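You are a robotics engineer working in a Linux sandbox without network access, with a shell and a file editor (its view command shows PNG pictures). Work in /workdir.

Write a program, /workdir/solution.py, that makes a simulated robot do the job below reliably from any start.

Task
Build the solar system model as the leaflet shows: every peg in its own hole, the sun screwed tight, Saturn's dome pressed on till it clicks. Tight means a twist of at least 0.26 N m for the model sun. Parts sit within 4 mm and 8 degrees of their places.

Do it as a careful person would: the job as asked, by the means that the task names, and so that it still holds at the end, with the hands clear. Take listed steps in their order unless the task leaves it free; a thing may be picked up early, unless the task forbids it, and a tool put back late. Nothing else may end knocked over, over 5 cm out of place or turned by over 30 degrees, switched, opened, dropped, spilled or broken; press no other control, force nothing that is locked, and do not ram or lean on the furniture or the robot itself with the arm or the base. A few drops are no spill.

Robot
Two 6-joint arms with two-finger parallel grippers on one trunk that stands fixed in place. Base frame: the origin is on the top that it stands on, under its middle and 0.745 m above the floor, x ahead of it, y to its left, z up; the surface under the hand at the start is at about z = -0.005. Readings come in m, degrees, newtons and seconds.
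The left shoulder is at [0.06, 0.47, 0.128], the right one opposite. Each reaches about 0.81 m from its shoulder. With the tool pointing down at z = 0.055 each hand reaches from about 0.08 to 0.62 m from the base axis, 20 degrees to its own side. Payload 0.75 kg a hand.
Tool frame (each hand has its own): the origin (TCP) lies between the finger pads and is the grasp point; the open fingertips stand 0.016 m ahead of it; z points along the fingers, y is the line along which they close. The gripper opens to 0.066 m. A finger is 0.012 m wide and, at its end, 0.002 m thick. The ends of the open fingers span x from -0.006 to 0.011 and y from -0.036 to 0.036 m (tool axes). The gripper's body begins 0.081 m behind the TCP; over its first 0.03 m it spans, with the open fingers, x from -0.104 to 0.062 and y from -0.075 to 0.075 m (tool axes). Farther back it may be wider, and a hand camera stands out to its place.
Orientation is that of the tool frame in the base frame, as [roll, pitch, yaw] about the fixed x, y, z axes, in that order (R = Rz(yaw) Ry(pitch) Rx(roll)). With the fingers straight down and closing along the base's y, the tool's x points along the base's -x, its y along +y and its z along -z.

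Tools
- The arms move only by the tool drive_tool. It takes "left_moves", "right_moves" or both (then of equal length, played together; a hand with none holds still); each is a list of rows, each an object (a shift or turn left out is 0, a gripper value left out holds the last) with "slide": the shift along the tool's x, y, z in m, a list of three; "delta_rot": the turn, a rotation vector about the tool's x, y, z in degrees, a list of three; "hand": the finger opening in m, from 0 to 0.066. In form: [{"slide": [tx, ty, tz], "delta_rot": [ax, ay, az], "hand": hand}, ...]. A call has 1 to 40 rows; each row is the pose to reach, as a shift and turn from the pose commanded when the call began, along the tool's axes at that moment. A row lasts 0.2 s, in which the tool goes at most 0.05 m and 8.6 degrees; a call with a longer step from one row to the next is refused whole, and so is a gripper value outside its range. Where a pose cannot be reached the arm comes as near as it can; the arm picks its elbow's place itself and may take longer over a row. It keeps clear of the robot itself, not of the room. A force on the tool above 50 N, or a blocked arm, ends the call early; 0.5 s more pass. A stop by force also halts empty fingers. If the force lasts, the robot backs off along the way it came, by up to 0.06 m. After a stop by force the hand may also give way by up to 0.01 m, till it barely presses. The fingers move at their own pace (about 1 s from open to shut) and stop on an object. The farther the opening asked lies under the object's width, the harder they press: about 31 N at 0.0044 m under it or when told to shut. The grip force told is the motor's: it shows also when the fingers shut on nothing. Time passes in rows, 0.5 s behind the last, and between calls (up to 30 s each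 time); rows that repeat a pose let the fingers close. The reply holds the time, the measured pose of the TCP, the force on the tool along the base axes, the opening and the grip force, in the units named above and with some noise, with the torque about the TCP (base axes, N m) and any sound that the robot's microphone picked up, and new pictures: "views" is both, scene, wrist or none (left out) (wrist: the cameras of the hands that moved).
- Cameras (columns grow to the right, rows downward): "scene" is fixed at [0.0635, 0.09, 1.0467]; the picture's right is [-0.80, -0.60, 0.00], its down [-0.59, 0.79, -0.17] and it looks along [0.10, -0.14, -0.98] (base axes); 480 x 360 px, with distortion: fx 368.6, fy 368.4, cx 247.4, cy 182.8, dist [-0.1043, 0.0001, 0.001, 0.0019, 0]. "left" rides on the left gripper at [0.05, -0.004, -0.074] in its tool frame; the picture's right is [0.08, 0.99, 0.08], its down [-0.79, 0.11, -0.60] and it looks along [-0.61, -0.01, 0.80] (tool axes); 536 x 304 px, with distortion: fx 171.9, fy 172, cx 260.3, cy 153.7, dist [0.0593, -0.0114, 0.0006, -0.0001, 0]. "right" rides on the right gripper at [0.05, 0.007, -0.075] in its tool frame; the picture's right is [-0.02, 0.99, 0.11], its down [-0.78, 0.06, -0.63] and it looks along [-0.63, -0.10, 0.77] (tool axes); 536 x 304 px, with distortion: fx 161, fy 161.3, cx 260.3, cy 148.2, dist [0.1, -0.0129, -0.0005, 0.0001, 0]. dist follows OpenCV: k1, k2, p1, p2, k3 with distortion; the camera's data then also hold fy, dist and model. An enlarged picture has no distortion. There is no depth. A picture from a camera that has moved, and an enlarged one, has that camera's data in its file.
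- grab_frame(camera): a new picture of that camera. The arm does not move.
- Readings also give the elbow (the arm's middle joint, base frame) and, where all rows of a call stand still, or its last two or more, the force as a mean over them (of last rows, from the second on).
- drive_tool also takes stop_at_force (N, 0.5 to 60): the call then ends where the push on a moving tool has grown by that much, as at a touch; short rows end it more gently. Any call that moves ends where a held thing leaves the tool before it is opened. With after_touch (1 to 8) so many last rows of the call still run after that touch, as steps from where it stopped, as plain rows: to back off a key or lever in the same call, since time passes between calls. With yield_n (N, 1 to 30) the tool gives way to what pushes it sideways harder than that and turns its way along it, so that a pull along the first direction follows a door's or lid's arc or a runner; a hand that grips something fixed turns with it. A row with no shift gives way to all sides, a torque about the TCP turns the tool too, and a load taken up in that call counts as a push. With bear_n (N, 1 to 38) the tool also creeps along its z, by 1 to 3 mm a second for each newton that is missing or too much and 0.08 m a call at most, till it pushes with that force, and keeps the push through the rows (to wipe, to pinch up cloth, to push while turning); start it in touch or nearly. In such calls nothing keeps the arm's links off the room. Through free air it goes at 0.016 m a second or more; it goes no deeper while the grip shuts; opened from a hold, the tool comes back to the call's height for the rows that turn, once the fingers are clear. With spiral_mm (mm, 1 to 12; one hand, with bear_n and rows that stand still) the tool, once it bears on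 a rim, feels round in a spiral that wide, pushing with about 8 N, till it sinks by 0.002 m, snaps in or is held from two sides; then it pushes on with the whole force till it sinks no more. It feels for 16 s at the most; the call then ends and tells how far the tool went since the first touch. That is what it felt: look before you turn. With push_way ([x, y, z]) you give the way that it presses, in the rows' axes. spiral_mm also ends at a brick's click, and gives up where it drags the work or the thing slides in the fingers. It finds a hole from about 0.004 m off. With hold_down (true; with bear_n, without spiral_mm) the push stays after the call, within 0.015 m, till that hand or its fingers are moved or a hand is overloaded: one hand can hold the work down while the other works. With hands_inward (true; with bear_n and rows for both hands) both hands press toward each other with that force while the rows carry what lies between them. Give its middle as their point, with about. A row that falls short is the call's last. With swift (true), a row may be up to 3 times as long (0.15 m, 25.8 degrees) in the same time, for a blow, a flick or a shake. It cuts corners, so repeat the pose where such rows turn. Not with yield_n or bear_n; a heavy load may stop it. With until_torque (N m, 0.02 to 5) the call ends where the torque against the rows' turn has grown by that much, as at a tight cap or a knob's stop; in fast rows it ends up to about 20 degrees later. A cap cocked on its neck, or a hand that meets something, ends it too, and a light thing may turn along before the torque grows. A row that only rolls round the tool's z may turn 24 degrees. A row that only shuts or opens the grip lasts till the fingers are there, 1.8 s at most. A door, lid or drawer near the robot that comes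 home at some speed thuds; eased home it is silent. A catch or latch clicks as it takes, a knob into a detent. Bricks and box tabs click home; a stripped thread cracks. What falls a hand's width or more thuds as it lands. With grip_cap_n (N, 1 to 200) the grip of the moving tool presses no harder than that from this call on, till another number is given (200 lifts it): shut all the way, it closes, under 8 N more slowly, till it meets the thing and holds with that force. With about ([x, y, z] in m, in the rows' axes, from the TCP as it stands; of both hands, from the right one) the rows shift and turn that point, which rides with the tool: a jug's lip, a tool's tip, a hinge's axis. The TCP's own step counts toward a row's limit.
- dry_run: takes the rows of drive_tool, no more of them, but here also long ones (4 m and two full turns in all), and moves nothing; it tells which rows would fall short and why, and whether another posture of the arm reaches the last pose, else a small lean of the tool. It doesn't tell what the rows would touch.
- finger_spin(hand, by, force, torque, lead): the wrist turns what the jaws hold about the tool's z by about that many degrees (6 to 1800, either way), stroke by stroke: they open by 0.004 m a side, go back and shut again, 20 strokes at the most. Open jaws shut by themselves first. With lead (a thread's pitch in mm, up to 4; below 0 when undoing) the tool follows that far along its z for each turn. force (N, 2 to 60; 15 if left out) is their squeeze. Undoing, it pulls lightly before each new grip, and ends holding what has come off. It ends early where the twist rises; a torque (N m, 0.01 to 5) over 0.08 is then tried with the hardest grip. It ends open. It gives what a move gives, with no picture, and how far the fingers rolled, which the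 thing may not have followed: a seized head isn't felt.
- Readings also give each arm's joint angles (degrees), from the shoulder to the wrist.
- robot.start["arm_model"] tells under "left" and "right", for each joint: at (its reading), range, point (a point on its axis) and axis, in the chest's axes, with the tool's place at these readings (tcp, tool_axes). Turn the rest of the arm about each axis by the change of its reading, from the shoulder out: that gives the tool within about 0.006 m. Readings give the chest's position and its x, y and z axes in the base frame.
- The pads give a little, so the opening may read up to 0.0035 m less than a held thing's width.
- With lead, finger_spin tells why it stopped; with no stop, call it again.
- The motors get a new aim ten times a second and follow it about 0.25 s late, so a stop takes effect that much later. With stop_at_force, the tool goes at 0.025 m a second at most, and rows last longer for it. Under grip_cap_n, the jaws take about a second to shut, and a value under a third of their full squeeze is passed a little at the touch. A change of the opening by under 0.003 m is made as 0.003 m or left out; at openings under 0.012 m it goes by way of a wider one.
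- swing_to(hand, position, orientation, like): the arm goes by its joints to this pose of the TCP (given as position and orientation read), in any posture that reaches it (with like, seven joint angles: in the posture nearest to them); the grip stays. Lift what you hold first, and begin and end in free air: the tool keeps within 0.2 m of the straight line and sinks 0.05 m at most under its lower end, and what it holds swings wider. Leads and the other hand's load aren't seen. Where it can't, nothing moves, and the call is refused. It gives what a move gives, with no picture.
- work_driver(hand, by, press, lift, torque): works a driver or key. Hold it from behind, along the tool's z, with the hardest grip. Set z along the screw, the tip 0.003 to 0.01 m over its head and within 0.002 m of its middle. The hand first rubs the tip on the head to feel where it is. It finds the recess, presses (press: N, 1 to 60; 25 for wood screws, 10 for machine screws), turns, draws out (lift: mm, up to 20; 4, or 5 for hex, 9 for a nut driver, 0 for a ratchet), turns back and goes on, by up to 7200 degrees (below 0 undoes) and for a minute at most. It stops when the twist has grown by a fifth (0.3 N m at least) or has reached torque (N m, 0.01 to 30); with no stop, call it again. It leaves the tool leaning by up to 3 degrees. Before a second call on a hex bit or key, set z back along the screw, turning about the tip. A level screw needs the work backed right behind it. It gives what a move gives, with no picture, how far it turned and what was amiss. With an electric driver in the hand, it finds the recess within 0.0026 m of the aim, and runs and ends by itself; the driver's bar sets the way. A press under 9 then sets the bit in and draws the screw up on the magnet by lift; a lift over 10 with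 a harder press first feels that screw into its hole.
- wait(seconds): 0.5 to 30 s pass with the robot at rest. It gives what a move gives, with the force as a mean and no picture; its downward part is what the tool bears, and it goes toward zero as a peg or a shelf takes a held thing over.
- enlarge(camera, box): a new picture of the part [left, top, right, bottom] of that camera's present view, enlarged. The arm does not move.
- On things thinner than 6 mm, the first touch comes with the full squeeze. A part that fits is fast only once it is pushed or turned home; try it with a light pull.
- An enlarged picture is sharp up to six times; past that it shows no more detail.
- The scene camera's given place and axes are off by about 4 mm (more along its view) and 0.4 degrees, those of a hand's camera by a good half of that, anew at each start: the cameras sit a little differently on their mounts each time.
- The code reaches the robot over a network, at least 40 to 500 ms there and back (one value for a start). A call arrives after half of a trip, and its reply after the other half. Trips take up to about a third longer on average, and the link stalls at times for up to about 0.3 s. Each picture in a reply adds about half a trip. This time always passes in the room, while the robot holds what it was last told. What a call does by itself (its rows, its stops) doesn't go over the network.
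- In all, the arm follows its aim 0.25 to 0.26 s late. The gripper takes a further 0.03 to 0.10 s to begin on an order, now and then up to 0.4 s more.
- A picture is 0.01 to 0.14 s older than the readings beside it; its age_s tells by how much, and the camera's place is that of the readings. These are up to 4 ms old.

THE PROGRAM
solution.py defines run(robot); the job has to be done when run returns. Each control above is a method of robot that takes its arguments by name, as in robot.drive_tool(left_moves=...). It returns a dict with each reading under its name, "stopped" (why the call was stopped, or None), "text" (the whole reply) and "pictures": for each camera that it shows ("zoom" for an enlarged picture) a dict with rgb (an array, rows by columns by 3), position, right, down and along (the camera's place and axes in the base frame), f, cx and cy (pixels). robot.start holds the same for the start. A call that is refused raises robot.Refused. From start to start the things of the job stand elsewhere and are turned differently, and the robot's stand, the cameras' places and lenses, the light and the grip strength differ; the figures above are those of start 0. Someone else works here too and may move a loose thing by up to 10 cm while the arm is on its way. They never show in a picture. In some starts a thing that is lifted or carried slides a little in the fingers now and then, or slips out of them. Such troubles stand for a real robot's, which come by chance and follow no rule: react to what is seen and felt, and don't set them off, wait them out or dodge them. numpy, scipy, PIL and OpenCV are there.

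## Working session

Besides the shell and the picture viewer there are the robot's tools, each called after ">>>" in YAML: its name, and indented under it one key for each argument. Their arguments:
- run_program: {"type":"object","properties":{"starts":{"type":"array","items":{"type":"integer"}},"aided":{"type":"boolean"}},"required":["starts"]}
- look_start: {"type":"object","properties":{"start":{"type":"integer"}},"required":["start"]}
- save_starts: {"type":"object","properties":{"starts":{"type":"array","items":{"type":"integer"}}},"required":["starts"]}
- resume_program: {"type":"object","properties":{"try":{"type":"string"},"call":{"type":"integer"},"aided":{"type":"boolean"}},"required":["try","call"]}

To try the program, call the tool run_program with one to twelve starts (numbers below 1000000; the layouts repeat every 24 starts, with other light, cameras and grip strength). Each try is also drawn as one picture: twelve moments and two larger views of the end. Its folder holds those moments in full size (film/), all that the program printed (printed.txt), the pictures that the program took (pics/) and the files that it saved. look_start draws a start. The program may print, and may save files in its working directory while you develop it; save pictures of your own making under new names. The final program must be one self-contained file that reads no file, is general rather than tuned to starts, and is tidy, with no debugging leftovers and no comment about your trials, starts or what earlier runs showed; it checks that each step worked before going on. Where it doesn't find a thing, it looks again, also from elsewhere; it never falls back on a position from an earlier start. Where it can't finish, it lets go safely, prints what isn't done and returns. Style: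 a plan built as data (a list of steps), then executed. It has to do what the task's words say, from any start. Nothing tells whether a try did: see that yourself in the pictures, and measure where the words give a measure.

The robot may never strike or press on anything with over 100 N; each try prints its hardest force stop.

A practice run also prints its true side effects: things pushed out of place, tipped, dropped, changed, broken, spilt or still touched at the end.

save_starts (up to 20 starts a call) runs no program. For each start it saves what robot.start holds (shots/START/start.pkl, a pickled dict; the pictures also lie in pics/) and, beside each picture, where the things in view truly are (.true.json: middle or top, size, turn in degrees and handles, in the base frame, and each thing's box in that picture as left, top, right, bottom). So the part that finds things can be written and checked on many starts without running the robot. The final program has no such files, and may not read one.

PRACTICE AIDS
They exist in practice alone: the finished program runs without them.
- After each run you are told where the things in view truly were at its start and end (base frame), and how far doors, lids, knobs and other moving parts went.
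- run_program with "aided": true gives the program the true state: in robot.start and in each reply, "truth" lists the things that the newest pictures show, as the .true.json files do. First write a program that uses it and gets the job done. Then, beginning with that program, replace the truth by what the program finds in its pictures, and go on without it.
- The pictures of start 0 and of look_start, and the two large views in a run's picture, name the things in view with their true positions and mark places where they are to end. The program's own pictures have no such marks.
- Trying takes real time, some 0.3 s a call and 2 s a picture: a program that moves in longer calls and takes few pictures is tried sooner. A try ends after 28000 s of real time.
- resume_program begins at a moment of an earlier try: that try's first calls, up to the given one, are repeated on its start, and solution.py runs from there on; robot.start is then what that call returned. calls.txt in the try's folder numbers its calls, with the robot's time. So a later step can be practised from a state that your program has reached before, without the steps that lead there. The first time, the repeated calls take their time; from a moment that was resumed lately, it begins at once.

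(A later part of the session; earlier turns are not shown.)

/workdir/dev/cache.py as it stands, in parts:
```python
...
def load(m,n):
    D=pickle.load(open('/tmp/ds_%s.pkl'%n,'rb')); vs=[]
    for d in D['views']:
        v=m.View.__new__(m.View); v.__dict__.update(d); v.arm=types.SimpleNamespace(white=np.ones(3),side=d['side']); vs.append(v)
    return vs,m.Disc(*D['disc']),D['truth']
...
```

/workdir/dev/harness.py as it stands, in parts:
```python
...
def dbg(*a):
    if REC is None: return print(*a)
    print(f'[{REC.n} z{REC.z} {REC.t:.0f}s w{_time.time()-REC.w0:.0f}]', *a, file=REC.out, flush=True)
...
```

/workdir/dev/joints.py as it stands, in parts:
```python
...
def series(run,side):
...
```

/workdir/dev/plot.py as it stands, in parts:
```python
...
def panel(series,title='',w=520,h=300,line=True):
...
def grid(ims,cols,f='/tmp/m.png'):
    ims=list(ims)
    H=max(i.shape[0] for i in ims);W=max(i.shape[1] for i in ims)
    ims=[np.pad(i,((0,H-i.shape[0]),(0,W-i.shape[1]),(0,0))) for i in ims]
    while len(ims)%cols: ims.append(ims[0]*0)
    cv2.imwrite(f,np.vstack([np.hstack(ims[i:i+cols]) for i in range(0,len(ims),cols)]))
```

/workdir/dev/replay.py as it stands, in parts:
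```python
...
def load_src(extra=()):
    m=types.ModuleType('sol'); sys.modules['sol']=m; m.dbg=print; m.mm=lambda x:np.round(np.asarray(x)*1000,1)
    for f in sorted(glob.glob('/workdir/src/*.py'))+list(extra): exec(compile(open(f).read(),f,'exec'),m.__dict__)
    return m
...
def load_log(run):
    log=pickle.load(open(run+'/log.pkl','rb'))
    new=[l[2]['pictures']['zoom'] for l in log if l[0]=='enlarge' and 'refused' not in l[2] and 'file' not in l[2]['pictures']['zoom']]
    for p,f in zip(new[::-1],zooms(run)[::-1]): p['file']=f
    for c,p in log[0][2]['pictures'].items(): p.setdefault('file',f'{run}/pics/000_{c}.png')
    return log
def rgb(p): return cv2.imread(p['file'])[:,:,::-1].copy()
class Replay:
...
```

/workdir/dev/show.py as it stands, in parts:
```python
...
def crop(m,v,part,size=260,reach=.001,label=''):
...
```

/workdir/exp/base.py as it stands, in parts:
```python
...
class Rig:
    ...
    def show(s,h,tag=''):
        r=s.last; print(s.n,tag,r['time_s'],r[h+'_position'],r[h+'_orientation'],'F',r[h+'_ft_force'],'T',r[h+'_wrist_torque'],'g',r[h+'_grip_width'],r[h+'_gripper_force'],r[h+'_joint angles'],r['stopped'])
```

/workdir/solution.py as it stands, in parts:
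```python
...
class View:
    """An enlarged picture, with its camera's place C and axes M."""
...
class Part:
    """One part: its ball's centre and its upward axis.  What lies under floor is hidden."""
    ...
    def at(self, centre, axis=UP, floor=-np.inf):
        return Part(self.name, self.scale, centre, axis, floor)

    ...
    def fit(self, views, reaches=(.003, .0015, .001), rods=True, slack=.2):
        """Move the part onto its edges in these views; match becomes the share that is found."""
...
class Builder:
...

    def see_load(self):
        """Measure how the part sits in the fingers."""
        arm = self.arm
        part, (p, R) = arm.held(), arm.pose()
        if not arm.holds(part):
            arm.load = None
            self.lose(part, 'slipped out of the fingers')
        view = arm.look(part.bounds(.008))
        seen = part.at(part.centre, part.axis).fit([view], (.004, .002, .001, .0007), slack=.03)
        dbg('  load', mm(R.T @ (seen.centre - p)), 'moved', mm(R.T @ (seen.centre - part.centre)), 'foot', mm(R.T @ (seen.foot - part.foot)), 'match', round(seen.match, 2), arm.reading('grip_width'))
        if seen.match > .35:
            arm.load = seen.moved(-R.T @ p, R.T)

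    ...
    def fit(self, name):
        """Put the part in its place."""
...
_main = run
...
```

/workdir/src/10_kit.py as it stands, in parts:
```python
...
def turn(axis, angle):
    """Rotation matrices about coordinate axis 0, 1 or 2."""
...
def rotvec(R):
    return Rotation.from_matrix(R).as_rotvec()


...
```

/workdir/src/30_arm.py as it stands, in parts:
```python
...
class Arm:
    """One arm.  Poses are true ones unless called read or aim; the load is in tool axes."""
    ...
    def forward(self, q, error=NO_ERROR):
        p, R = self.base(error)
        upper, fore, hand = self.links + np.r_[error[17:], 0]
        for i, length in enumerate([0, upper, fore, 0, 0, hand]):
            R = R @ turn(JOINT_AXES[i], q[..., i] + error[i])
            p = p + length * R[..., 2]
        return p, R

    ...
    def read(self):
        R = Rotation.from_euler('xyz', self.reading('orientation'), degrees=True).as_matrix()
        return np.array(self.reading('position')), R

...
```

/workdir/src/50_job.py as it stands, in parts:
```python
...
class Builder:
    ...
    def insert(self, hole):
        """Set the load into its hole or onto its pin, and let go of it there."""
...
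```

```bash
cd /workdir && grep -v "settle\|down \|twist\|travel\|carry\|shut" runs/017_start59/dbg.txt | cut -c1-170 | sed 's/ z[0-9]* [0-9]*s w[0-9]*//' | tail -n +8 | head -175
```

```text
[205]   disc [ 0.3 -0.3  0.1] [-0.08 -0.03 -0.01]
[206]   load [ 0.9 -0.8  2.9] moved [-0.3 -0.9  0.2] foot [-0.3 -1.1  0.2] match 0.76 0.0456
[215]   in [ 2.   1.2 -3.5] [0.5, 1.5, 5.4]
[216]   home [2.1 1.4 1. ] [5.1, 8.9, 1.0]
[219]   disc [ 0.4  1.5 -0.2] [-0.11  0.01 -0.01]
[220]   see sun [0.  0.2 1. ] foot [0.1 0.1 1. ] tilt 0.1 match 0.82
[220] STEP screw sun
[225]   see sun [ 0.3 -0.3 -0.2] foot [ 0.3 -0.3 -0.2] tilt 0.1 match 0.74
[229]   disc [ 0.3 -0.2 -0.3] [-0.04 -0.05 -0.04]
[230]   see sun [-0.3  0.1  0.1] foot [-0.3  0.1  0.1] tilt 0.1 match 0.76
[233] stroke [0. 0. 8.] to go 1187 [-0.1, -0.6, 11.6]
[234]   rolled 164 [0.08, -0.05, 0.13] [3.0, -3.8, 12.3]
[239]   disc [0.2 0.2 0.3] [-0.05 -0.06  0.03]
[240]   see sun [ 0.1  0.1 -2.1] foot [ 0.1  0.1 -2.1] tilt 0.1 match 0.83
[245] stroke [0.1 0.1 5.9] to go 878 [1.4, -2.3, 11.9]
[246]   rolled 164 [0.16, -0.16, 0.11] [1.0, -2.1, 6.7]
[251]   disc [-0.   0.3  0.3] [-0.03 -0.05 -0.05]
[252]   see sun [-0.1 -0.  -2.2] foot [-0.1 -0.  -2.2] tilt 0.1 match 0.69
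[259] stroke [-0.   0.   3.7] to go 555 [0.9, -1.9, 11.4]
[260]   rolled 164 [0.04, 0.05, 0.07] [1.3, -1.6, 9.5]
[265]   disc [ 0.3 -0.1 -0.2] [-0.03 -0.06  0.  ]
[266]   see sun [ 0.   0.  -2.2] foot [ 0.   0.  -2.2] tilt 0.1 match 0.78
[269] stroke [-0.   0.1  1.6] to go 233 [3.7, -4.2, 14.5]
[270]   rolled -4 [0.07, -0.09, 0.11] [-0.7, 1.1, 11.6]
[327]   disc [-1.   1.3 -0.1] [-0.05 -0.06 -0.37]
[328]   see sun [ 0.  -1.1  2.1] foot [ 0.  -1.1  2.1] tilt 0.1 match 0.31
[328] TROUBLE the sun is not where it was
[328] STEP screw sun
[332]   see sun [ 0.1  0.  -1.7] foot [ 0.1  0.  -1.7] tilt 0.1 match 0.69
[336]   disc [-0.  -0.3  0.1] [-0.04 -0.05 -0.02]
[337]   see sun [-0.  -0.2  0.1] foot [-0.  -0.2  0.1] tilt 0.1 match 0.78
[343] stroke [ 0.   0.2 -0.1] to go -16 [-1.4, 1.5, 12.3]
[355]   disc [0.  0.4 0.1] [-0.06 -0.08 -0.08]
[356]   see sun [-0.   0.3  0.2] foot [-0.   0.3  0.2] tilt 0.1 match 0.72
[356] tight [-0.   0.  -0.1]
[356] STEP fit venus
[356] MOVE venus to venus left cost 1.3 direct 1.3 tilt 16 axis in tool [-0.2756  0.     -0.9613] [2. 0. 4.]
[360]   see venus [-0.6  0.1  0.8] foot [-1.  -0.1  0.8] tilt 0.3 match 0.79
[366]   load [1.6 0.  3.7] moved [-0.6 -0.   0.1] foot [-0.9 -0.2  0.2] match 0.86 0.0189
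[370]   disc [ 0.2  0.3 -0.5] [ 0.05 -0.08  0.05]
[371]   load [2.  0.1 3.5] moved [ 0.4  0.1 -0.2] foot [ 0.2  0.  -0.2] match 0.81 0.0189
[378]   in [-0.3 -0.6 -2.4] [2.2, -2.3, 10.3]
[380]   disc [-0.1  0.2  0.3] [ 0.07 -0.1   0.02]
[381]   load [ 1.7 -0.2  0.4] moved [-0.2 -0.3 -3.1] foot [ 0.3 -2.1 -3.3] match 0.72 0.0181
[388]   in [-0.8  0.3 -3.5] [0.5, 0.8, 3.1]
[389]   home [-0.8  0.3 -0.4] [-0.3, 0.1, 3.4]
[392]   disc [-0.4  0.1 -0.1] [ 0.04 -0.06 -0.15]
[393]   see venus [ 0.   0.5 -0.4] foot [-1.1 -2.7 -0.2] tilt 4.3 match 0.79
[393] STEP fit mercury
[393] MOVE mercury to mercury right cost 3.0 direct 3.0 tilt 14 axis in tool [-0.1361  0.2079 -0.9686] [2. 0. 4.]
[398]   see mercury [-0.1  0.3  0.1] foot [-0.2  0.3  0.1] tilt 0.2 match 0.84
[404]   load [ 3.2 -0.  -3.1] moved [ 1.2 -0.2 -6.8] foot [-0.3  4.  -6. ] match 0.81 0.0105
[408]   disc [-0.2  0.1  0.2] [-0.02 -0.06 -0.04]
[409]   load [ 3.2  0.3 -2.8] moved [-0.1  0.3  0.3] foot [0.1 0.3 0.3] match 0.74 0.0105
[418]   in [-0.1  0.3 -3.1] [1.2, 3.4, 1.9]
[419]   home [0.1 0.2 0.9] [-0.7, -2.5, 0.8]
[422]   disc [-0.   0.1 -0. ] [ 0.   -0.04 -0.03]
[423]   see mercury [-0.4  0.2 -0.2] foot [ 0.8 -0.4 -0.2] tilt 1.8 match 0.79
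[423] STEP fit mars
[423] MOVE mars to mars left cost 0.6 direct 0.6 tilt 8 axis in tool [-0.1392 -0.     -0.9903] [2. 0. 4.]
[428]   see mars [ 0.2  0.3 -0.9] foot [ 0.3  0.5 -0.9] tilt 0.1 match 0.7
[434]   load [2.5 0.6 7.8] moved [0.  0.9 2.8] foot [-0.7  1.3  2.9] match 0.56 0.0132
[438]   disc [-0.  -0.2 -0.3] [ 0.07 -0.01 -0.03]
[439]   load [ 4.2 -0.5  9.8] moved [ 1.7 -1.1  2. ] foot [ 1.  -0.2  2.1] match 0.5 0.0132
[444]   in [ 0.9  1.  -5. ] [0.2, -0.4, 2.5]
[445]   home [-0.6 -0.5 -0.2] [1.5, -1.4, 3.9]
[448]   disc [0.1 0.4 0.2] [0.07 0.02 0.04]
[449]   see mars [-0.1  0.2 -0.1] foot [ 0.6 -1.  -0.1] tilt 1.9 match 0.76
[449] STEP fit moon
[449] MOVE moon to moon left cost 0.8 direct 0.8 tilt 8 axis in tool [-0.1392  0.     -0.9903] [2. 0. 4.]
[453]   see moon [-0.5  1.   1.5] foot [-0.4  0.3  1.5] tilt 0.8 match 0.85
[459]   load [ 2.1 -0.1  4.6] moved [ 0.  -0.1  0.4] foot [ 0.6 -1.2  0.3] match 0.83 0.0116
[463]   disc [ 0.  -0.4  0.1] [0.07 0.   0.02]
[464]   load [ 2.6 -0.1  4.2] moved [ 0.5 -0.  -0.3] foot [ 0.5 -1.9 -0.4] match 0.79 0.0113
[472]   in [-1.3  0.3 -6.4] [1.1, -1.3, 2.5]
[473]   home [-1.9  1.1 -2.7] [0.5, -0.4, 2.3]
[476]   disc [-0.3  0.1  0. ] [ 0.08  0.02 -0.04]
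[477]   see moon [-0.1  0.3 -0.2] foot [ 1.1 -1.7 -0.1] tilt 3.2 match 0.82
[477] STEP fit earth
[477] MOVE earth to earth left cost 0.5 direct 0.5 tilt 8 axis in tool [-0.1392  0.     -0.9903] [2. 0. 4.]
[481]   see earth [-0.   0.1 -0.8] foot [-0.1 -0.3 -0.8] tilt 0.2 match 0.83
[490]   load [ 2.5 -0.1  3. ] moved [ 0.5 -0.4 -0.7] foot [ 0.5  0.3 -0.7] match 0.85 0.0205
[494]   disc [ 0.2 -0.1 -0.2] [ 0.04  0.05 -0.03]
[495]   load [3.3 0.  3.3] moved [0.8 0.2 0.3] foot [0.7 0.3 0.3] match 0.81 0.0205
[503]   in [-0.3  0.1 -5.3] [0.5, -0.6, 2.9]
[504]   home [-0.2 -0.2 -1.3] [0.8, 0.3, 3.2]
[507]   disc [-0.1 -0.1  0.1] [0.02 0.06 0.03]
[508]   see earth [-0.4  0.5 -0. ] foot [ 0.9 -0.5  0. ] tilt 2.1 match 0.82
[508] STEP fit neptune
[508] MOVE neptune to neptune left cost 1.4 direct 1.4 tilt 16 axis in tool [-0.2756 -0.     -0.9613] [2. 0. 4.]
[512]   see neptune [-0.2 -0.4  0.5] foot [-0.7 -0.5  0.5] tilt 0.6 match 0.71
[518]   load [ 2.5 -0.   3.8] moved [ 0.4 -0.3  0.1] foot [-0.  -0.1  0.2] match 0.82 0.0259
[521]   disc [-0.1  0.3  0. ] [0.08 0.07 0.03]
[522]   load [ 2.6 -0.4  3.4] moved [ 0.  -0.4 -0.3] foot [ 0.  -0.4 -0.3] match 0.82 0.0259
[531]   in [ 0.6 -3.  -1.3] [0.2, 1.2, 3.1]
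[533]   disc [ 0.2 -0.  -0.1] [0.1  0.05 0.01]
[534]   load [ 2.5 -0.1  2. ] moved [-0.   0.2 -1.4] foot [ 1.3 -3.5 -1.9] match 0.78 0.0251
[539]   in [ 0.4 -0.6 -4.6] [0.8, 0.3, 2.5]
[540]   home [ 0.2 -0.1 -1. ] [-1.8, 1.7, 4.0]
[543]   disc [ 0.1  0.1 -0.1] [ 0.09  0.06 -0.  ]
[544]   see neptune [-0.4  0.4 -0.4] foot [ 1.4 -0.9 -0.4] tilt 2.6 match 0.7
[544] STEP fit uranus
[544] MOVE uranus to uranus left cost 1.9 direct 1.9 tilt 24 axis in tool [-0.4067  0.     -0.9135] [2. 0. 4.]
[548]   see uranus [ 0.2  0.5 -0.1] foot [-0.2  0.2 -0.1] tilt 0.5 match 0.86
[554]   load [2.6 0.1 3.3] moved [ 0.5 -0.2 -0.4] foot [ 0.5  0.5 -0.4] match 0.86 0.0267
[558]   disc [ 0.1 -0.2 -0.3] [0.15 0.01 0.02]
[559]   load [2.7 0.1 4.4] moved [ 0.1 -0.1  1. ] foot [ 0.3 -0.   1. ] match 0.81 0.0267
[568]   in [-0.3  0.2 -4.3] [1.8, -0.4, 2.1]
[569]   home [-0.4  0.2  0.1] [0.0, -0.4, 3.1]
[572]   disc [-0.1  0.1  0.3] [ 0.07 -0.    0.02]
[573]   see uranus [-0.3  0.4 -0.5] foot [ 0.6 -1.  -0.5] tilt 2.0 match 0.8
[573] STEP fit jupiter
[573] MOVE jupiter to jupiter left cost 0.7 direct 0.7 tilt 8 axis in tool [-0.1392  0.     -0.9903] [2. 0. 4.]
[577]   see jupiter [-0.6  0.8  0.7] foot [ 1.3 -0.1  0.7] tilt 2.2 match 0.65
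[584]   load [ 2.4 -0.2  4.2] moved [-0.1 -0.6  0.4] foot [ 1.1 -1.1  0.2] match 0.7 0.0386
[587]   disc [ 0.1  0.1 -0. ] [ 0.03  0.   -0.12]
[588]   load [2.4 0.1 4.1] moved [-0.   0.3 -0.1] foot [ 0.   0.4 -0.1] match 0.71 0.0386
[593]   in [-0.3  0.  -8.9] [2.3, -1.4, 2.7]
[594]   home [ 0.2 -0.6 -0.9] [1.4, 0.2, 9.3]
[597]   disc [-0.7  0.   0.1] [-0.01 -0.02  0.21]
[598]   see jupiter [-0.1  0.3 -0.2] foot [-0.1  0.3 -0.2] tilt 0.0 match 0.67
[598] STEP fit bowl
[598] MOVE bowl to bowl right cost 1.0 direct 1.0 tilt 16 axis in tool [-0.2756 -0.     -0.9613] [2. 0. 4.]
[603]   see bowl [-0.1  0.5 -0.1] foot [-0.4  1.  -0.1] tilt 0.8 match 0.68
[612]   load [2.6 0.1 3.6] moved [ 0.1  0.4 -0.2] foot [ 0.5  0.9 -0.3] match 0.83 0.0297
[615]   disc [ 0.3 -0.6  0.2] [-0.07  0.03  0.03]
[616]   load [ 2.8 -0.4  3.1] moved [ 0.2 -0.5 -0.5] foot [ 0.  -0.6 -0.5] match 0.7 0.0297
[624]   in [ 1.7  1.3 -0.5] [1.2, 0.4, 4.8]
[626]   disc [-0.3  0.3 -0. ] [-0.06  0.07  0.03]
[627]   load [ 4.5  0.5 -1.6] moved [ 1.8  0.9 -4.7] foot [ 4.   1.2 -5.4] match 0.47 0.0297
[636]   in [2.7 4.2 3.2] [-0.1, 0.7, 8.8]
[638]   disc [-0.2 -0.   0.1] [-0.11  0.06  0.01]
[639]   load [2.3 0.3 2.7] moved [-2.2 -0.2  4.3] foot [ 1.9 -0.4  2.7] match 0.64 0.0294
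[644]   in [ 0.4 -0.4 -5.8] [0.3, 1.3, 2.2]
[645]   home [ 1.2  1.3 -1.6] [2.2, 1.9, 5.5]
[648]   disc [ 0.3 -0.1  0. ] [-0.06  0.02 -0.05]
[649]   see bowl [-0.2 -0.5 -0.7] foot [-0.2 -0.4 -0.7] tilt 0.1 match 0.76
[649] STEP fit ring
[649] MOVE ring to ring right cost 1.4 direct 1.4 tilt 16 axis in tool [-0.2756 -0.     -0.9613] [2. 0. 8.]
[653]   see ring [0.  0.1 0.4] foot [0.1 0.1 0.4] tilt 0.0 match 0.95
[659]   load [1.7 0.  7. ] moved [-0.1 -0.4 -1.5] foot [-0.1 -0.4 -1.5] match 0.94 0.0548
[664]   disc [-0.1  0.1 -0.1] [-0.08  0.07  0.04]
[665]   see bowl [-0.   0.3  0.2] foot [0.  0.3 0.2] tilt 0.1 match 0.74
[666]   load [1.8 0.  7.2] moved [0.1 0.  0.2] foot [0.1 0.  0.2] match 0.94 0.0548
[675]   in [ 0.4  0.  -6.1] [-0.7, -0.4, 1.5]
[676]   home [ 1.3  0.9 -1. ] [0.1, 0.6, 2.2]
[679]   disc [-0.   0.1  0.2] [-0.03  0.02 -0.08]
[680]   see ring [ 1.2  1.1 -1.2] foot [ 1.2  1.1 -1.2] tilt 0.1 match 0.95
[680] STEP fit dome
[680] MOVE dome to dome right cost 2.5 direct 2.5 tilt 16 axis in tool [-0.2756 -0.     -0.9613] [ 2.  0. 12.]
[683]   see dome [-0.3  0.2  0.4] foot [-0.3  0.2  0.4] tilt 0.1 match 0.78
[689]   load [ 2.2  0.1 11.2] moved [ 0.9  0.3 -1.1] foot [ 0.9  0.3 -1.1] match 0.73 0.0305
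[694]   disc [-0.3 -0.3  0.4] [-0.08  0.03 -0.04]
[695]   see ring [-0.2 -0.3 -0.3] foot [-0.2 -0.3 -0.3] tilt 0.4 match 0.93
[696]   load [ 2.2  0.3 11. ] moved [-0.   0.1 -0.3] foot [-0.1  0.1 -0.3] match 0.74 0.0305
[705]   in [ 1.   0.8 -1.6] [-0.2, 1.0, 1.9]
[708]   disc [ 0.3  0.1 -0.3] [-0.05  0.06  0.04]
[709]   see ring [1.4 0.9 0.1] foot [1.3 0.8 0.1] tilt 3.1 match 0.93
[710]   load [ 1.5  0.1 11.8] moved [-0.7 -0.1  0.8] foot [-0.7 -0.1  0.8] match 0.73 0.0305
[719]   in [-1.2  0.6 -3.5] [0.5, 0.8, 1.8]
[720]   home [0.6 1.4 2.5] [1.8, 1.9, 5.7]
[721]   pressed [0.6 0.8 1.9] [-0.1, 1.0, 11.5]
[725]   disc [-0.1  0.1  0.1] [-0.05  0.04  0.02]
[726]   see dome [-2.6 -1.5  2.6] foot [-2.4 -1.4  2.6] tilt 0.1 match 0.83
[726] MOVE dome to dome right cost 3.4 direct 3.4 tilt 16 axis in tool [-0.2756 -0.     -0.9613] [ 5.  0. 12.]
[730]   see dome [-0.1 -0.2 -0.2] foot [-0.1 -0.2 -0.2] tilt 0.0 match 0.8
[740]   load [ 5.2 -0.1 10.5] moved [ 0.  -1.  -0.8] foot [-0.2 -0.9 -0.8] match 0.75 0.0313
[745]   disc [-0.1 -0.  -0.3] [-0.08  0.07  0.03]
[746]   see ring [-2.  -1.3  0.2] foot [-1.9 -1.2  0.2] tilt 0.7 match 0.93
[747]   load [ 5.3  0.6 11.3] moved [0.1 0.7 0.8] foot [0.1 0.7 0.8] match 0.75 0.0313
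[756]   in [-0.   0.4 -4.6] [0.6, -0.2, 2.7]
[757]   home [0.6 2.1 1.9] [1.7, 1.3, 6.5]
[758]   pressed [-0.   1.3  1.6] [-2.1, -2.2, 8.7]
[762]   disc [ 0.1 -0.1 -0.1] [-0.01  0.01 -0.06]
[763]   see dome [-2.2 -2.4  6.3] foot [-3.2 -2.7  6.5] tilt 16.2 match 0.28
```

```bash
cd /workdir && grep -v "settle\|down \|twist\|travel\|carry\|shut\|  disc" runs/017_start57/dbg.txt | cut -c1-150 | sed 's/ z[0-9]* [0-9]*s w[0-9]*//' | awk '/STEP screw/{s=1} /STEP fit moon/{s=0} !s' | tail -n +4; grep -B8 "^\[531 \|^\[624 \|^\[215 " runs/017_start59/dbg.txt | sed 's/ z[0-9]* [0-9]*s w[0-9]*//' | cut -c1-130; cat dev/joints.py
```

```text
[189] STEP fit sun
[198] inspected sun [ 431.9 -197.2   21.1] [-0.7808 -0.22    0.5848] 54 0.87 4
[198] MOVE sun to sun right cost 2.1 direct 2.1 tilt 22 axis in tool [-0.5299  0.     -0.848 ] [2. 0. 4.]
[202]   see sun [ 0.8 -0.2  0.4] foot [ 0.7 -0.1  0.4] tilt 54.1 match 0.86
[208]   load [2.6 0.1 3.5] moved [-0.1  0.2  0.1] foot [-0.1 -0.4  0.1] match 0.84 0.0451
[212]   load [2.2 0.3 3.5] moved [-0.4  0.2 -0.1] foot [-0.4  0.2 -0.1] match 0.81 0.0451
[217]   in [-0.  -0.2 -4.8] [-0.5, -0.4, 3.1]
[218]   home [ 0.1 -0.1 -0.3] [-0.5, -2.3, 4.7]
[222]   see sun [ 0.1  0.1 -0.4] foot [-0.   0.1 -0.4] tilt 0.2 match 0.8
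[436] STEP fit moon
[446] inspected moon [157.2 255.4   3.9] [ 0.0803 -0.9856  0.1487] 81 0.72 4
[446] MOVE moon to moon left cost 8.6 direct 8.6 tilt 17 axis in tool [-0.8988  0.     -0.4384] [-1.  0. 12.]
[449]   see moon [-0.   0.6  2.6] foot [0.1 0.2 0.2] tilt 78.1 match 0.86
[455]   load [-2.6 -0.1 15.7] moved [-1.6  0.3  3.6] foot [ 0.5 -0.9 -0.6] match 0.77 0.0118
[460]   load [-1.6  0.  13.2] moved [ 1.   0.1 -2.5] foot [-1.   0.3  1.7] match 0.7 0.0118
[468]   in [ 0.7  0.9 -0. ] [-0.4, 2.3, 8.0]
[471]   load [-1.7  0.3 13.5] moved [-0.1  0.2  0.3] foot [ 0.8  0.1 -1.5] match 0.78 0.0118
[476]   in [ 0.5 -3.1 -0.4] [-0.3, -1.2, 6.0]
[479]   load [-1.6  0.2 13.7] moved [ 0.1 -0.   0.3] foot [ 0.1 -0.   0.3] match 0.8 0.0118
[486]   in [-0.1 -1.8 -0.4] [0.5, 6.4, 4.9]
[487]    >> drive_tool stopped in row 3 (left hand): it sank and bears again, or is held from two sides; the commanded pose is now the 
[487]   spiral [ -1.9   2.4 -11.5] [1.6, 0.1, 1.5]
[488]   home [-0.3  1.4 -1.3] [-2.8, 8.7, 4.9]
[492]   see moon [-0.2  0.2 -1. ] foot [ 4.8 -1.  -0.7] tilt 7.1 match 0.78
[492] MOVE moon to moon left cost 0.5 direct 0.5 tilt 4 axis in tool [-0.1392  0.     -0.9903] [2. 0. 4.]
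[497]   see moon [ 1.2 -0.1  1.9] foot [0.2 3.8 1.8] tilt 6.7 match 0.59
[507]   load [1.2 0.1 5.1] moved [ 0.1 -0.9  1.9] foot [ 2.3 -1.9  1.4] match 0.57 0.0114
[511]   load [1.9 0.1 3.7] moved [ 0.7  0.  -1.4] foot [ 2.2 -1.3 -1.9] match 0.47 0.0114
[520]   in [ 0.3 -3.3  0.7] [-0.5, 3.6, 9.9]
[523]   load [ 1.9 -0.5  2.8] moved [ 0.  -0.6 -0.9] foot [-0.4  2.1 -0.5] match 0.4 0.0113
[532]   in [ 1.6 -1.2  0.9] [0.4, -0.6, 7.1]
[535]   load [ 1.9 -0.1  2.7] moved [ 0.   0.4 -0.1] foot [ 2.8 -1.7 -1.1] match 0.41 0.0111
[540]   in [ 0.7 -1.5  0.4] [-1.0, 1.4, 9.2]
[541]    >> drive_tool None | the left tool went since the first touch: [0.0002, -0.0002, -0.0011]
[541]   spiral [ 0.9 -1.5 -0.5] [-0.3, 6.6, 7.8]
[545]   load [ 3.4 -1.8  2.7] moved [ 1.4 -1.7  0. ] foot [ 2.5 -0.5 -0.2] match 0.41 0.0107
[550]   in [ 0.8  0.2 -1.1] [1.4, 1.2, 12.1]
[551]    >> drive_tool None | the left tool went since the first touch: [0.0008, -0.0012, -0.0004]
[551]   spiral [ 1.  -0.5 -1.2] [0.2, 4.1, 7.4]
[555]   load [ 1.5 -0.2  2.4] moved [-1.8  1.6 -0.3] foot [-3.1 -0.4 -0.2] match 0.44 0.0104
[560]   in [ 1.2 -0.9 -0.6] [-0.5, 3.6, 9.1]
[561]    >> drive_tool None | the left tool went since the first touch: [0.0018, -0.0033, -0.0003]
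[561]   spiral [ 3.2 -4.4 -0.8] [1.8, -5.0, 6.6]
[565]   load [ 2.  -0.4  1.3] moved [ 0.5 -0.3 -1. ] foot [-2.3  0.2 -0.3] match 0.41 0.0104
[570]   in [-0.5 -0.6  0.5] [-0.6, 2.1, 11.8]
[571]    >> drive_tool None | the left tool went since the first touch: [0.0, -0.0008, -0.0002]
[571]   spiral [-0.5 -1.3  0.1] [-2.2, 5.1, 4.6]
[573] TROUBLE the moon does not go into its place
[573] end
[207]     down [-0.4 -1.3 -3.4]
[208]     down [-0.3 -0.9 -1. ]
[209]     down [0.7 0.3 0.1]
[210]     settle [-0.3  0.4 -1.1] [-0.09  0.07 -0.23  0.05 -0.01  0.13 -0.08 -0.26 -0.1   0.05 -0.01  0.03]
[211]     settle [-0.5  0.5 -1.4] [-0.09  0.07 -0.1  -0.01 -0.08  0.13 -0.08 -0.26 -0.1  -0.01 -0.08 -0.02]
[212]     settle [-0.7 -0.8 -1.6] [-0.09 -0.09 -0.1  -0.09 -0.36  0.19 -0.08 -0.26  0.02 -0.09 -0.36 -0.02]
[213]     settle [-0.3 -1.5 -3.5] [-0.09 -0.21 -0.1  -0.04 -0.26  0.19 -0.08 -0.26 -0.22 -0.04 -0.26  0.04]
[214]     settle [ 0.8  0.1 -0.8] [-0.09 -0.35  0.03 -0.08 -0.3   0.19 -0.08 -0.26 -0.22 -0.08 -0.3  -0.07]
[215]   in [ 2.   1.2 -3.5] [0.5, 1.5, 5.4]
--
[523]     down [-0.8 -0.2 -2.2]
[524]     down [ 0.9  0.3 -0.2]
[525]     down [ 0.3 -0.3 -0.3]
[526]     settle [-0.7  0.7 -0.3] [ 0.05  0.12  0.24  0.1  -0.36  0.16 -0.07 -0.24  0.06  0.1  -0.36  0.08]
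[527]     settle [ 0.5  1.4 -2.5] [ 0.05  0.07  0.24  0.05 -0.19  0.04 -0.07 -0.24 -0.17  0.05 -0.19  0.08]
[528]     settle [ 0.6  1.3 -1.8] [ 0.03 -0.    0.14 -0.12 -0.13  0.08 -0.07 -0.24 -0.17 -0.12 -0.13  0.08]
[529]     settle [ 0.5  0.7 -0.1] [ 0.03 -0.08  0.29 -0.29 -0.31  0.08 -0.07 -0.24 -0.17 -0.29 -0.31  0.08]
[530]     settle [-1.5  1.1 -2.1] [ 0.03 -0.15  0.29 -0.27 -0.43  0.08 -0.07 -0.24 -0.28 -0.27 -0.43  0.08]
[531]   in [ 0.6 -3.  -1.3] [0.2, 1.2, 3.1]
--
[616]   load [ 2.8 -0.4  3.1] moved [ 0.2 -0.5 -0.5] foot [ 0.  -0.6 -0.5] match 0.7 0.0297
[617]     down [1.  0.3 1. ]
[618]     down [ 0.4 -1.  -1. ]
[619]     down [-0.7 -1.1 -0.8]
[620]     settle [-0.2 -0.  -2. ] [-0.1   0.27 -0.11  0.14 -0.48  0.3  -0.09 -0.43  0.17  0.14 -0.48 -0.21]
[621]     settle [-0.5  0.7 -3.3] [-0.1  -0.01 -0.11  0.04 -0.38  0.3  -0.09 -0.43  0.21  0.04 -0.38 -0.21]
[622]     settle [-0.5  0.5 -3.3] [-0.1  -0.21 -0.11 -0.09 -0.15  0.28 -0.09 -0.43  0.11 -0.09 -0.15 -0.21]
[623]     settle [ 0.4  0.  -0.6] [-0.1  -0.25 -0.14 -0.03 -0.05  0.28 -0.09 -0.43  0.11 -0.03 -0.05 -0.21]
[624]   in [ 1.7  1.3 -0.5] [1.2, 0.4, 4.8]
import sys; sys.path.insert(0,'/workdir/dev')
from replay import *
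m=load_src()
def series(run,side):
    log=load_log(glob.glob('/workdir/runs/'+run+'*')[0]); st=log[0][2]
    for p in st['pictures'].values(): p['rgb']=np.zeros((304,536,3),'u1')
    a=m.Arm(types.SimpleNamespace(start=st),side); aim=None; out=[]
    for i,(name,kw,r) in enumerate(log):
        if 'refused' in r or name in('enlarge','start'): continue
        a.reply=r
        if name=='swing_to' and kw['hand']==side: aim=np.array(kw['position']),m.Rotation.from_euler('xyz',kw['orientation'],degrees=True).as_matrix()
        elif name=='drive_tool' and side+'_moves' in kw:
            row=kw[side+'_moves'][-1]
            if r['stopped'] or 'bear_n' in kw: aim=a.read()
            elif aim is not None: aim=aim[0]+aim[1]@row['slide'],aim[1]@m.rot(np.array(row['delta_rot'])*m.DEG)
        else: continue
        if aim is not None: out.append((i,a.joints(*aim)/m.DEG,a.joints(*a.read())/m.DEG,a.reading('ft_force'),a.reading('wrist_torque')))
    return out
if __name__=='__main__':
    np.set_printoptions(precision=2,formatter={'float':lambda x:'%6.2f'%x})
    S=series(sys.argv[1],sys.argv[2]); lo,hi=(map(int,sys.argv[3:5]) if len(sys.argv)>3 else (0,9999))
    for (i0,c0,q0,_,_),(i,c,q,F,T) in zip(S,S[1:]):
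        if lo<=i<=hi: print(i,'dc',c-c0,'dq',q-q0,'u',c-q)
```

```bash
cd /workdir && python3 dev/joints.py 017_start59 left 523 531; python3 dev/joints.py 017_start59 right 617 624; cat > exp/lag2.py <<'E'
import sys; sys.path.insert(0,'/workdir/dev')
from joints import *; import plot,re
def data(run,side):
    txt=open(glob.glob('/workdir/runs/'+run+'*')[0]+'/dbg.txt').read()
    free={int(x) for x in re.findall(r'\[(\d+) [^\]]*\]     (?:settle|down)',txt)}
    S=series(run,side)
    return [(i,c-c0,q-q0,c-q,c-q0,c,q) for (i0,c0,q0,_,_),(i,c,q,F,T) in zip(S,S[1:]) if i in free]
if __name__=='__main__':
  D=[data(r,s) for r,s in (('017_start59','left'),('017_start59','right'),('017_start57','left'))]
  P=[]
  for j in range(5):
    A=[[np.array([r[k][j] for r in d]) for k in range(1,7)] for d in D]
    P+=[plot.panel([(np.clip(a[1],-1.5,1.5),np.clip(a[2],-3,1)) for a in A],f'j{j} u vs dq',line=False,h=280),plot.panel([(np.clip(a[0],-2.5,2.5),np.clip(a[2],-3,1)) for a in A],f'j{j} u vs dc',line=False,h=280),plot.panel([(a[5],np.clip(a[2],-3,1)) for a in A],f'j{j} u vs q',line=False,h=280)]
  plot.grid(P,3)
E
python3 exp/lag2.py
```

```text
523 dc [  0.48  -0.96   1.54  -0.35  -1.35   0.35] dq [  0.07   0.05   0.86  -0.59  -1.35   0.56] u [  0.33  -1.67  -0.00  -0.05  -0.38   0.51]
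524 dc [  0.03   0.00   1.13   0.07  -1.44  -0.85] dq [  0.10   0.02   1.19   0.17  -1.60  -0.10] u [  0.26  -1.69  -0.07  -0.15  -0.23  -0.24]
525 dc [ -0.43   1.34   0.59  -0.05  -0.74  -0.01] dq [  0.04   0.17   0.71  -0.28  -0.94  -0.38] u [ -0.20  -0.52  -0.19   0.09  -0.02   0.13]
526 dc [ -0.07   0.19   0.37   0.15  -0.47   0.77] dq [ -0.07   0.28   0.18   0.10  -0.01   0.45] u [ -0.21  -0.61   0.00   0.14  -0.48   0.45]
527 dc [ -0.04  -1.05   0.11   0.08  -0.27  -0.78] dq [  0.05  -0.01   0.47   0.19  -0.63   0.08] u [ -0.30  -1.66  -0.36   0.02  -0.11  -0.41]
528 dc [  0.01  -0.05  -0.72  -0.05   0.17  -0.12] dq [ -0.05   0.02  -0.18   0.17   0.16  -0.23] u [ -0.23  -1.73  -0.90  -0.20  -0.10  -0.30]
529 dc [ -0.03  -0.07  -0.10  -0.17   0.06   0.84] dq [ -0.04   0.01  -0.36  -0.01   0.34   0.05] u [ -0.23  -1.82  -0.64  -0.36  -0.39   0.49]
530 dc [  0.01  -0.08   0.59  -0.16  -0.18   0.01] dq [ -0.03  -0.02   0.38  -0.26  -0.08   0.08] u [ -0.19  -1.88  -0.42  -0.26  -0.49   0.41]
531 dc [  0.03   1.58   0.76   0.03  -1.38  -0.81] dq [ -0.04   0.32   0.02  -0.11  -1.20  -0.58] u [ -0.12  -0.61   0.32  -0.11  -0.67   0.18]
617 dc [ -0.64  -0.84   1.37   0.12  -0.71  -0.29] dq [ -0.06  -0.01   0.15  -0.10  -0.57  -0.00] u [ -0.36  -1.45   0.10   0.15  -0.26  -0.10]
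618 dc [ -0.03   1.30   1.10   0.18  -1.41  -0.12] dq [ -0.08   0.33   1.39   0.11  -1.60  -0.08] u [ -0.31  -0.47  -0.18   0.21  -0.07  -0.14]
619 dc [  0.59   0.28   0.39   0.10  -0.70  -0.07] dq [  0.01   0.29   0.43   0.19  -0.49  -0.11] u [  0.26  -0.49  -0.22   0.13  -0.28  -0.10]
620 dc [  0.03   0.22   0.34  -0.03  -0.76  -0.01] dq [ -0.01   0.63  -0.07   0.07  -0.45   0.03] u [  0.30  -0.90   0.18   0.02  -0.59  -0.14]
621 dc [  0.03  -0.94   0.26   0.01  -0.25  -0.04] dq [  0.06  -0.01   0.32   0.04  -0.50   0.03] u [  0.28  -1.83   0.13  -0.00  -0.34  -0.21]
622 dc [ -0.02  -0.28   0.04  -0.10   0.10   0.03] dq [ -0.03  -0.11   0.20   0.04  -0.19  -0.05] u [  0.28  -2.00  -0.04  -0.14  -0.04  -0.12]
623 dc [  0.01  -0.21  -1.22  -0.13   0.23  -0.02] dq [  0.01  -0.25  -0.11  -0.27   0.20  -0.03] u [  0.28  -1.96  -1.15  -0.00  -0.01  -0.11]
624 dc [ -0.00   1.61   1.90   0.08  -1.16  -0.04] dq [  0.01  -0.04   0.79  -0.04  -1.48   0.03] u [  0.27  -0.30  -0.04   0.12   0.30  -0.18]
```

View /tmp/m.png

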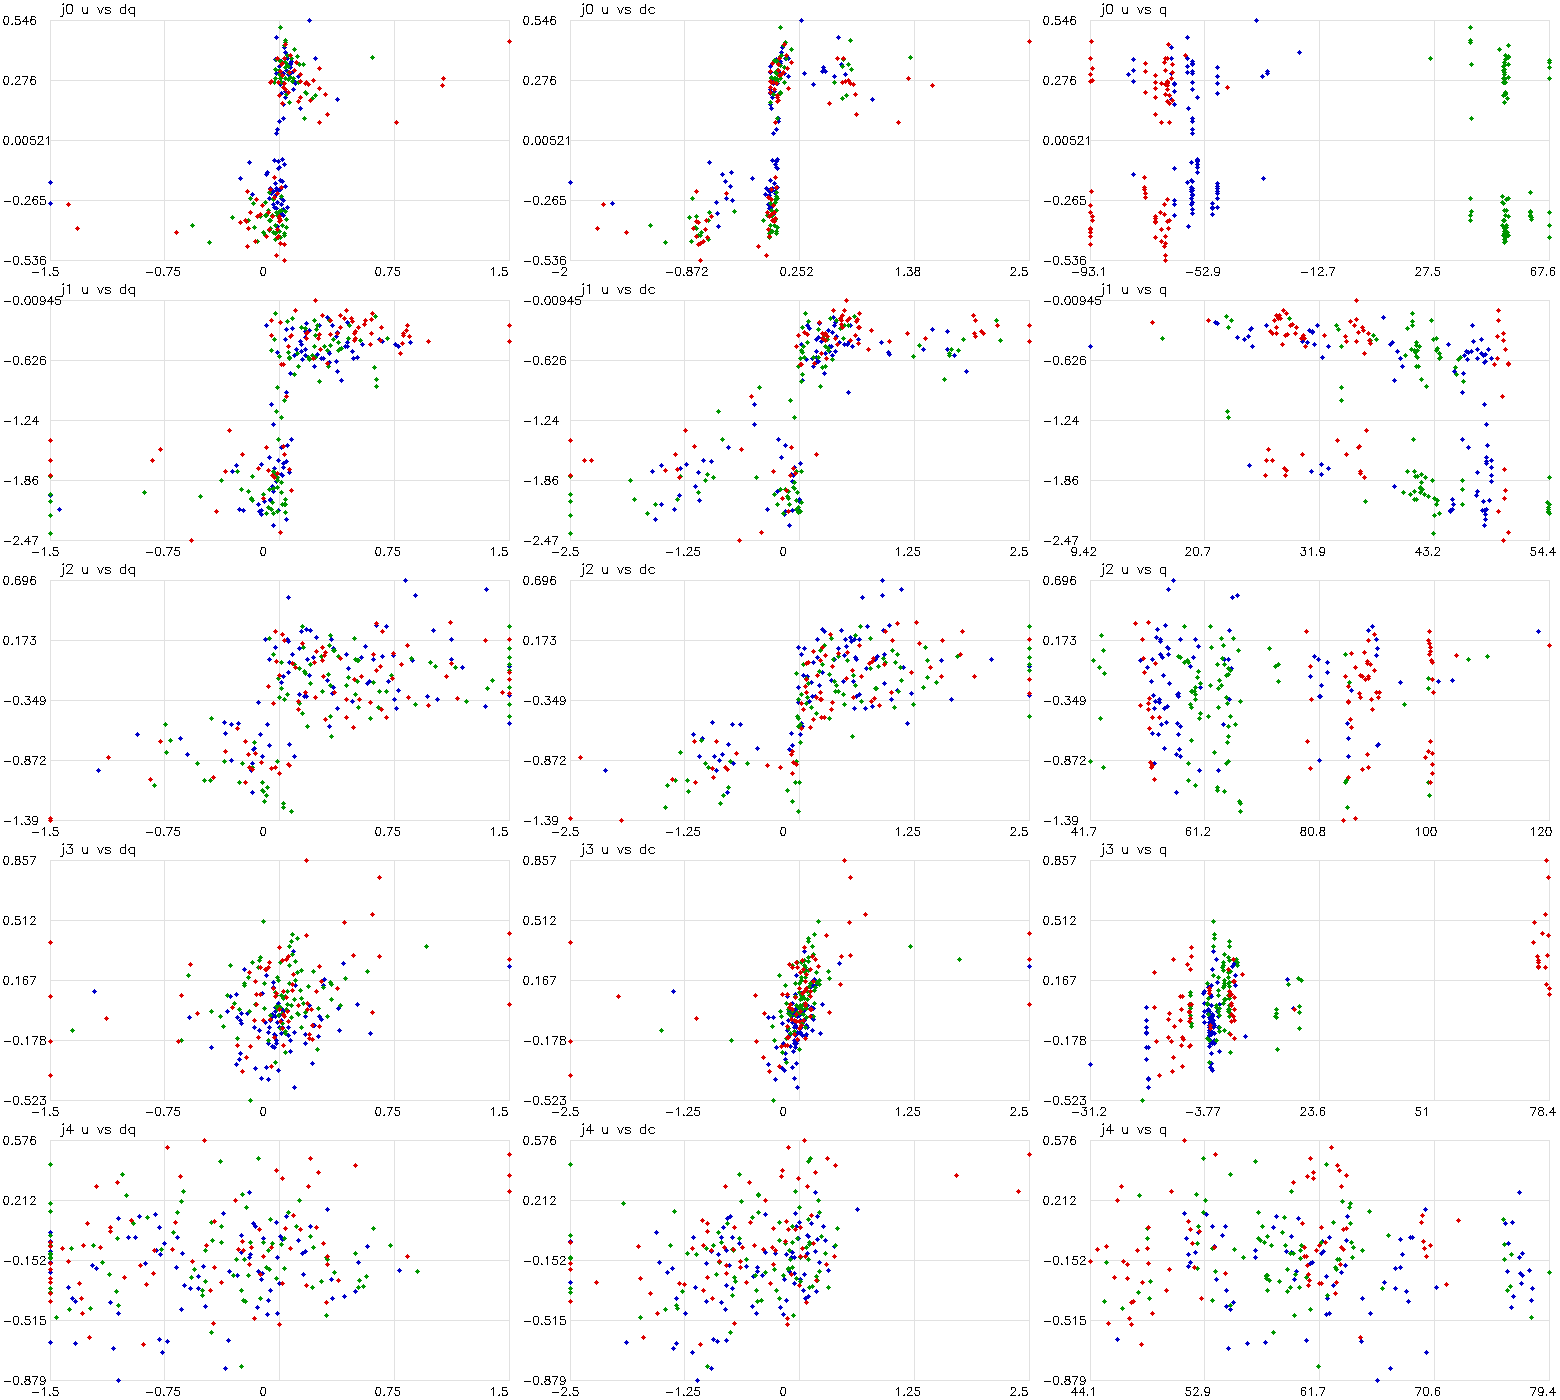

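```bash
cd /workdir && cat > exp/lag3.py <<'E'
import sys; sys.path.insert(0,'/workdir/dev'); sys.path.insert(0,'/workdir/exp')
from lag2 import *
np.set_printoptions(precision=2)
r=Replay('/workdir/runs/009_start52'); A={s:m.Arm(r,s) for s in('left','right')}
for run,side in (('017_start59','left'),('017_start59','right'),('017_start57','left'),('017_start57','right')):
    a=A[side]; D=data(run,side); E=[]; 
    def cart(c,q):
        (p,R),(p2,R2)=a.forward(c*m.DEG),a.forward(q*m.DEG); B=m.turn(2,q[0]*m.DEG)
        return np.r_[B.T@(p2-p)*1000,B.T@m.rotvec(R2@R.T)/m.DEG]
    for d0,d1 in zip(D,D[1:]):
        if d1[0]==d0[0]+1 and all(d[2][1]>.1 and d[2][2]>.1 for d in(d0,d1)): E.append(cart(*d1[5:7])-cart(*d0[5:7]))
    E=np.array(E); print(run,side,len(E),'sd/sqrt2 rad,tan,z, rot',E.std(0)/2**.5); print(np.corrcoef(E[:,[0,2,4]].T)[[0,0,1],[1,2,2]])
    S=series(run,side); H=np.array([cart(q0,q) for (i0,c0,q0,_,_),(i,c,q,F,T) in zip(S,S[1:]) if abs(c-c0).max()<1e-4]); print(' holds',len(H),np.median(abs(H),0)*1.48)
E
python3 exp/lag3.py
```

```text
017_start59 left 8 sd/sqrt2 rad,tan,z, rot [0.41 1.02 0.36 0.06 0.11 0.18]
[ 0.26 -0.34  0.04]
 holds 27 [0.5  0.35 0.3  0.12 0.14 0.14]
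017_start59 right 7 sd/sqrt2 rad,tan,z, rot [0.46 2.63 0.44 0.11 0.16 0.29]
[ 0.27 -0.63 -0.61]
 holds 15 [0.41 0.39 0.44 0.13 0.11 0.03]
017_start57 left 15 sd/sqrt2 rad,tan,z, rot [0.7  2.2  0.97 0.09 0.14 0.28]
[ 0.12 -0.2  -0.44]
 holds 8 [0.15 0.43 1.26 0.1  0.14 0.1 ]
017_start57 right 4 sd/sqrt2 rad,tan,z, rot [0.42 1.77 0.18 0.01 0.12 0.29]
[ 0.18  0.91 -0.25]
 holds 15 [0.6  0.52 0.3  0.14 0.13 0.12]
```

```bash
cd /workdir && cat > dev/cases.py <<'E'
# single-view fit cases of a run -> cases/RUN.pkl (from the run's own cases.pkl, or by replay)
import sys,os; sys.path.insert(0,'/workdir/dev')
from replay import *
def rec(n,part,views,slack,who):
    return dict(n=n,who=who,name=part.name,scale=part.scale,centre=part.centre,axis=part.axis,floor=part.floor,slack=slack,
      views=[dict(n=n-len(views)+1+i,f=v.f,middle=v.middle,size=v.size,C=v.C,M=v.M,opening=v.opening,tool=v.tool) for i,v in enumerate(views)])
def build(run):
    m=types.ModuleType('old'); exec(open(run+'/solution.py').read(),m.__dict__); m.dbg=lambda *a:None; r=Replay(run); out=[]; fit=m.Part.fit
    def f(self,views,*a,**k):
        who=sys._getframe(1).f_code.co_name
        if who in('see','see_load'): out.append(rec(r.i,self,views,k['slack'],who))
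        return fit(self,views,*a,**k)
    m.Part.fit=f
    try: m._main(r)
    except BaseException as e: print(repr(e)[:80])
    pickle.dump(out,open(run+'/cases.pkl','wb')); print(run,len(out),r.i,len(r.log))
def load_cases(m,pat):
    for run in sorted(glob.glob('/workdir/runs/'+pat+'*')):
        log=load_log(run)
        for c in pickle.load(open(run+'/cases.pkl','rb')):
            vs=[]
            for d in c['views']:
                v=m.View.__new__(m.View); v.__dict__.update(d); v.rgb=rgb(log[d['n']][2]['pictures']['zoom']); vs.append(v)
            c['id']=run.split('/')[-1].replace('_start','s')+':%d'%c['n']
            yield c,m.Part(c['name'],c['scale'],c['centre'],c['axis'],c['floor']),vs
if __name__=='__main__':
    for a in sys.argv[1:]: build('/workdir/runs/'+a)
E
export OMP_NUM_THREADS=1; (python3 dev/cases.py 017_start59 & python3 dev/cases.py 017_start57 017_start52; wait) 2>&1 | tail -12
cat > exp/fit1.py <<'E'
import sys,time; sys.path.insert(0,'/workdir/dev')
from cases import *; import show,plot
m=load_src(); out=[]; t0=time.time()
for c,p,vs in load_cases(m,sys.argv[1]):
    q=p.refit(vs,c['slack']) if hasattr(p,'refit') else p.at(p.centre,p.axis,p.floor).fit(vs,(.004,.002,.001,.0007),slack=c['slack'])
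    out.append((q.match,c,q,vs[0]))
print(len(out),time.time()-t0,np.percentile([o[0] for o in out],[2,5,10,25,50,75]))
out.sort(key=lambda o:o[0]); plot.grid([show.crop(m,v,q,size=380,reach=.0007,label=c['id']) for _,c,q,v in out[:16]],4)
E
python3 exp/fit1.py 017
```

```text
fit: the dome is not where it was
fit: the dome did not show from nearby
fit: the dome is nowhere to be seen
fit: the dome is nowhere to be seen
Not done: [('fit', 'dome'), ('click', 'dome')]
/workdir/runs/017_start59 70 1158 1159
fit: the moon does not go into its place
/workdir/runs/017_start57 38 573 574
fit: the sun is not where it was
fit: the venus did not show from nearby
ValueError('need at least one array to concatenate')
/workdir/runs/017_start52 11 365 366
119 1.454719066619873 [0.3417 0.413  0.5708 0.7129 0.7612 0.8145]
```

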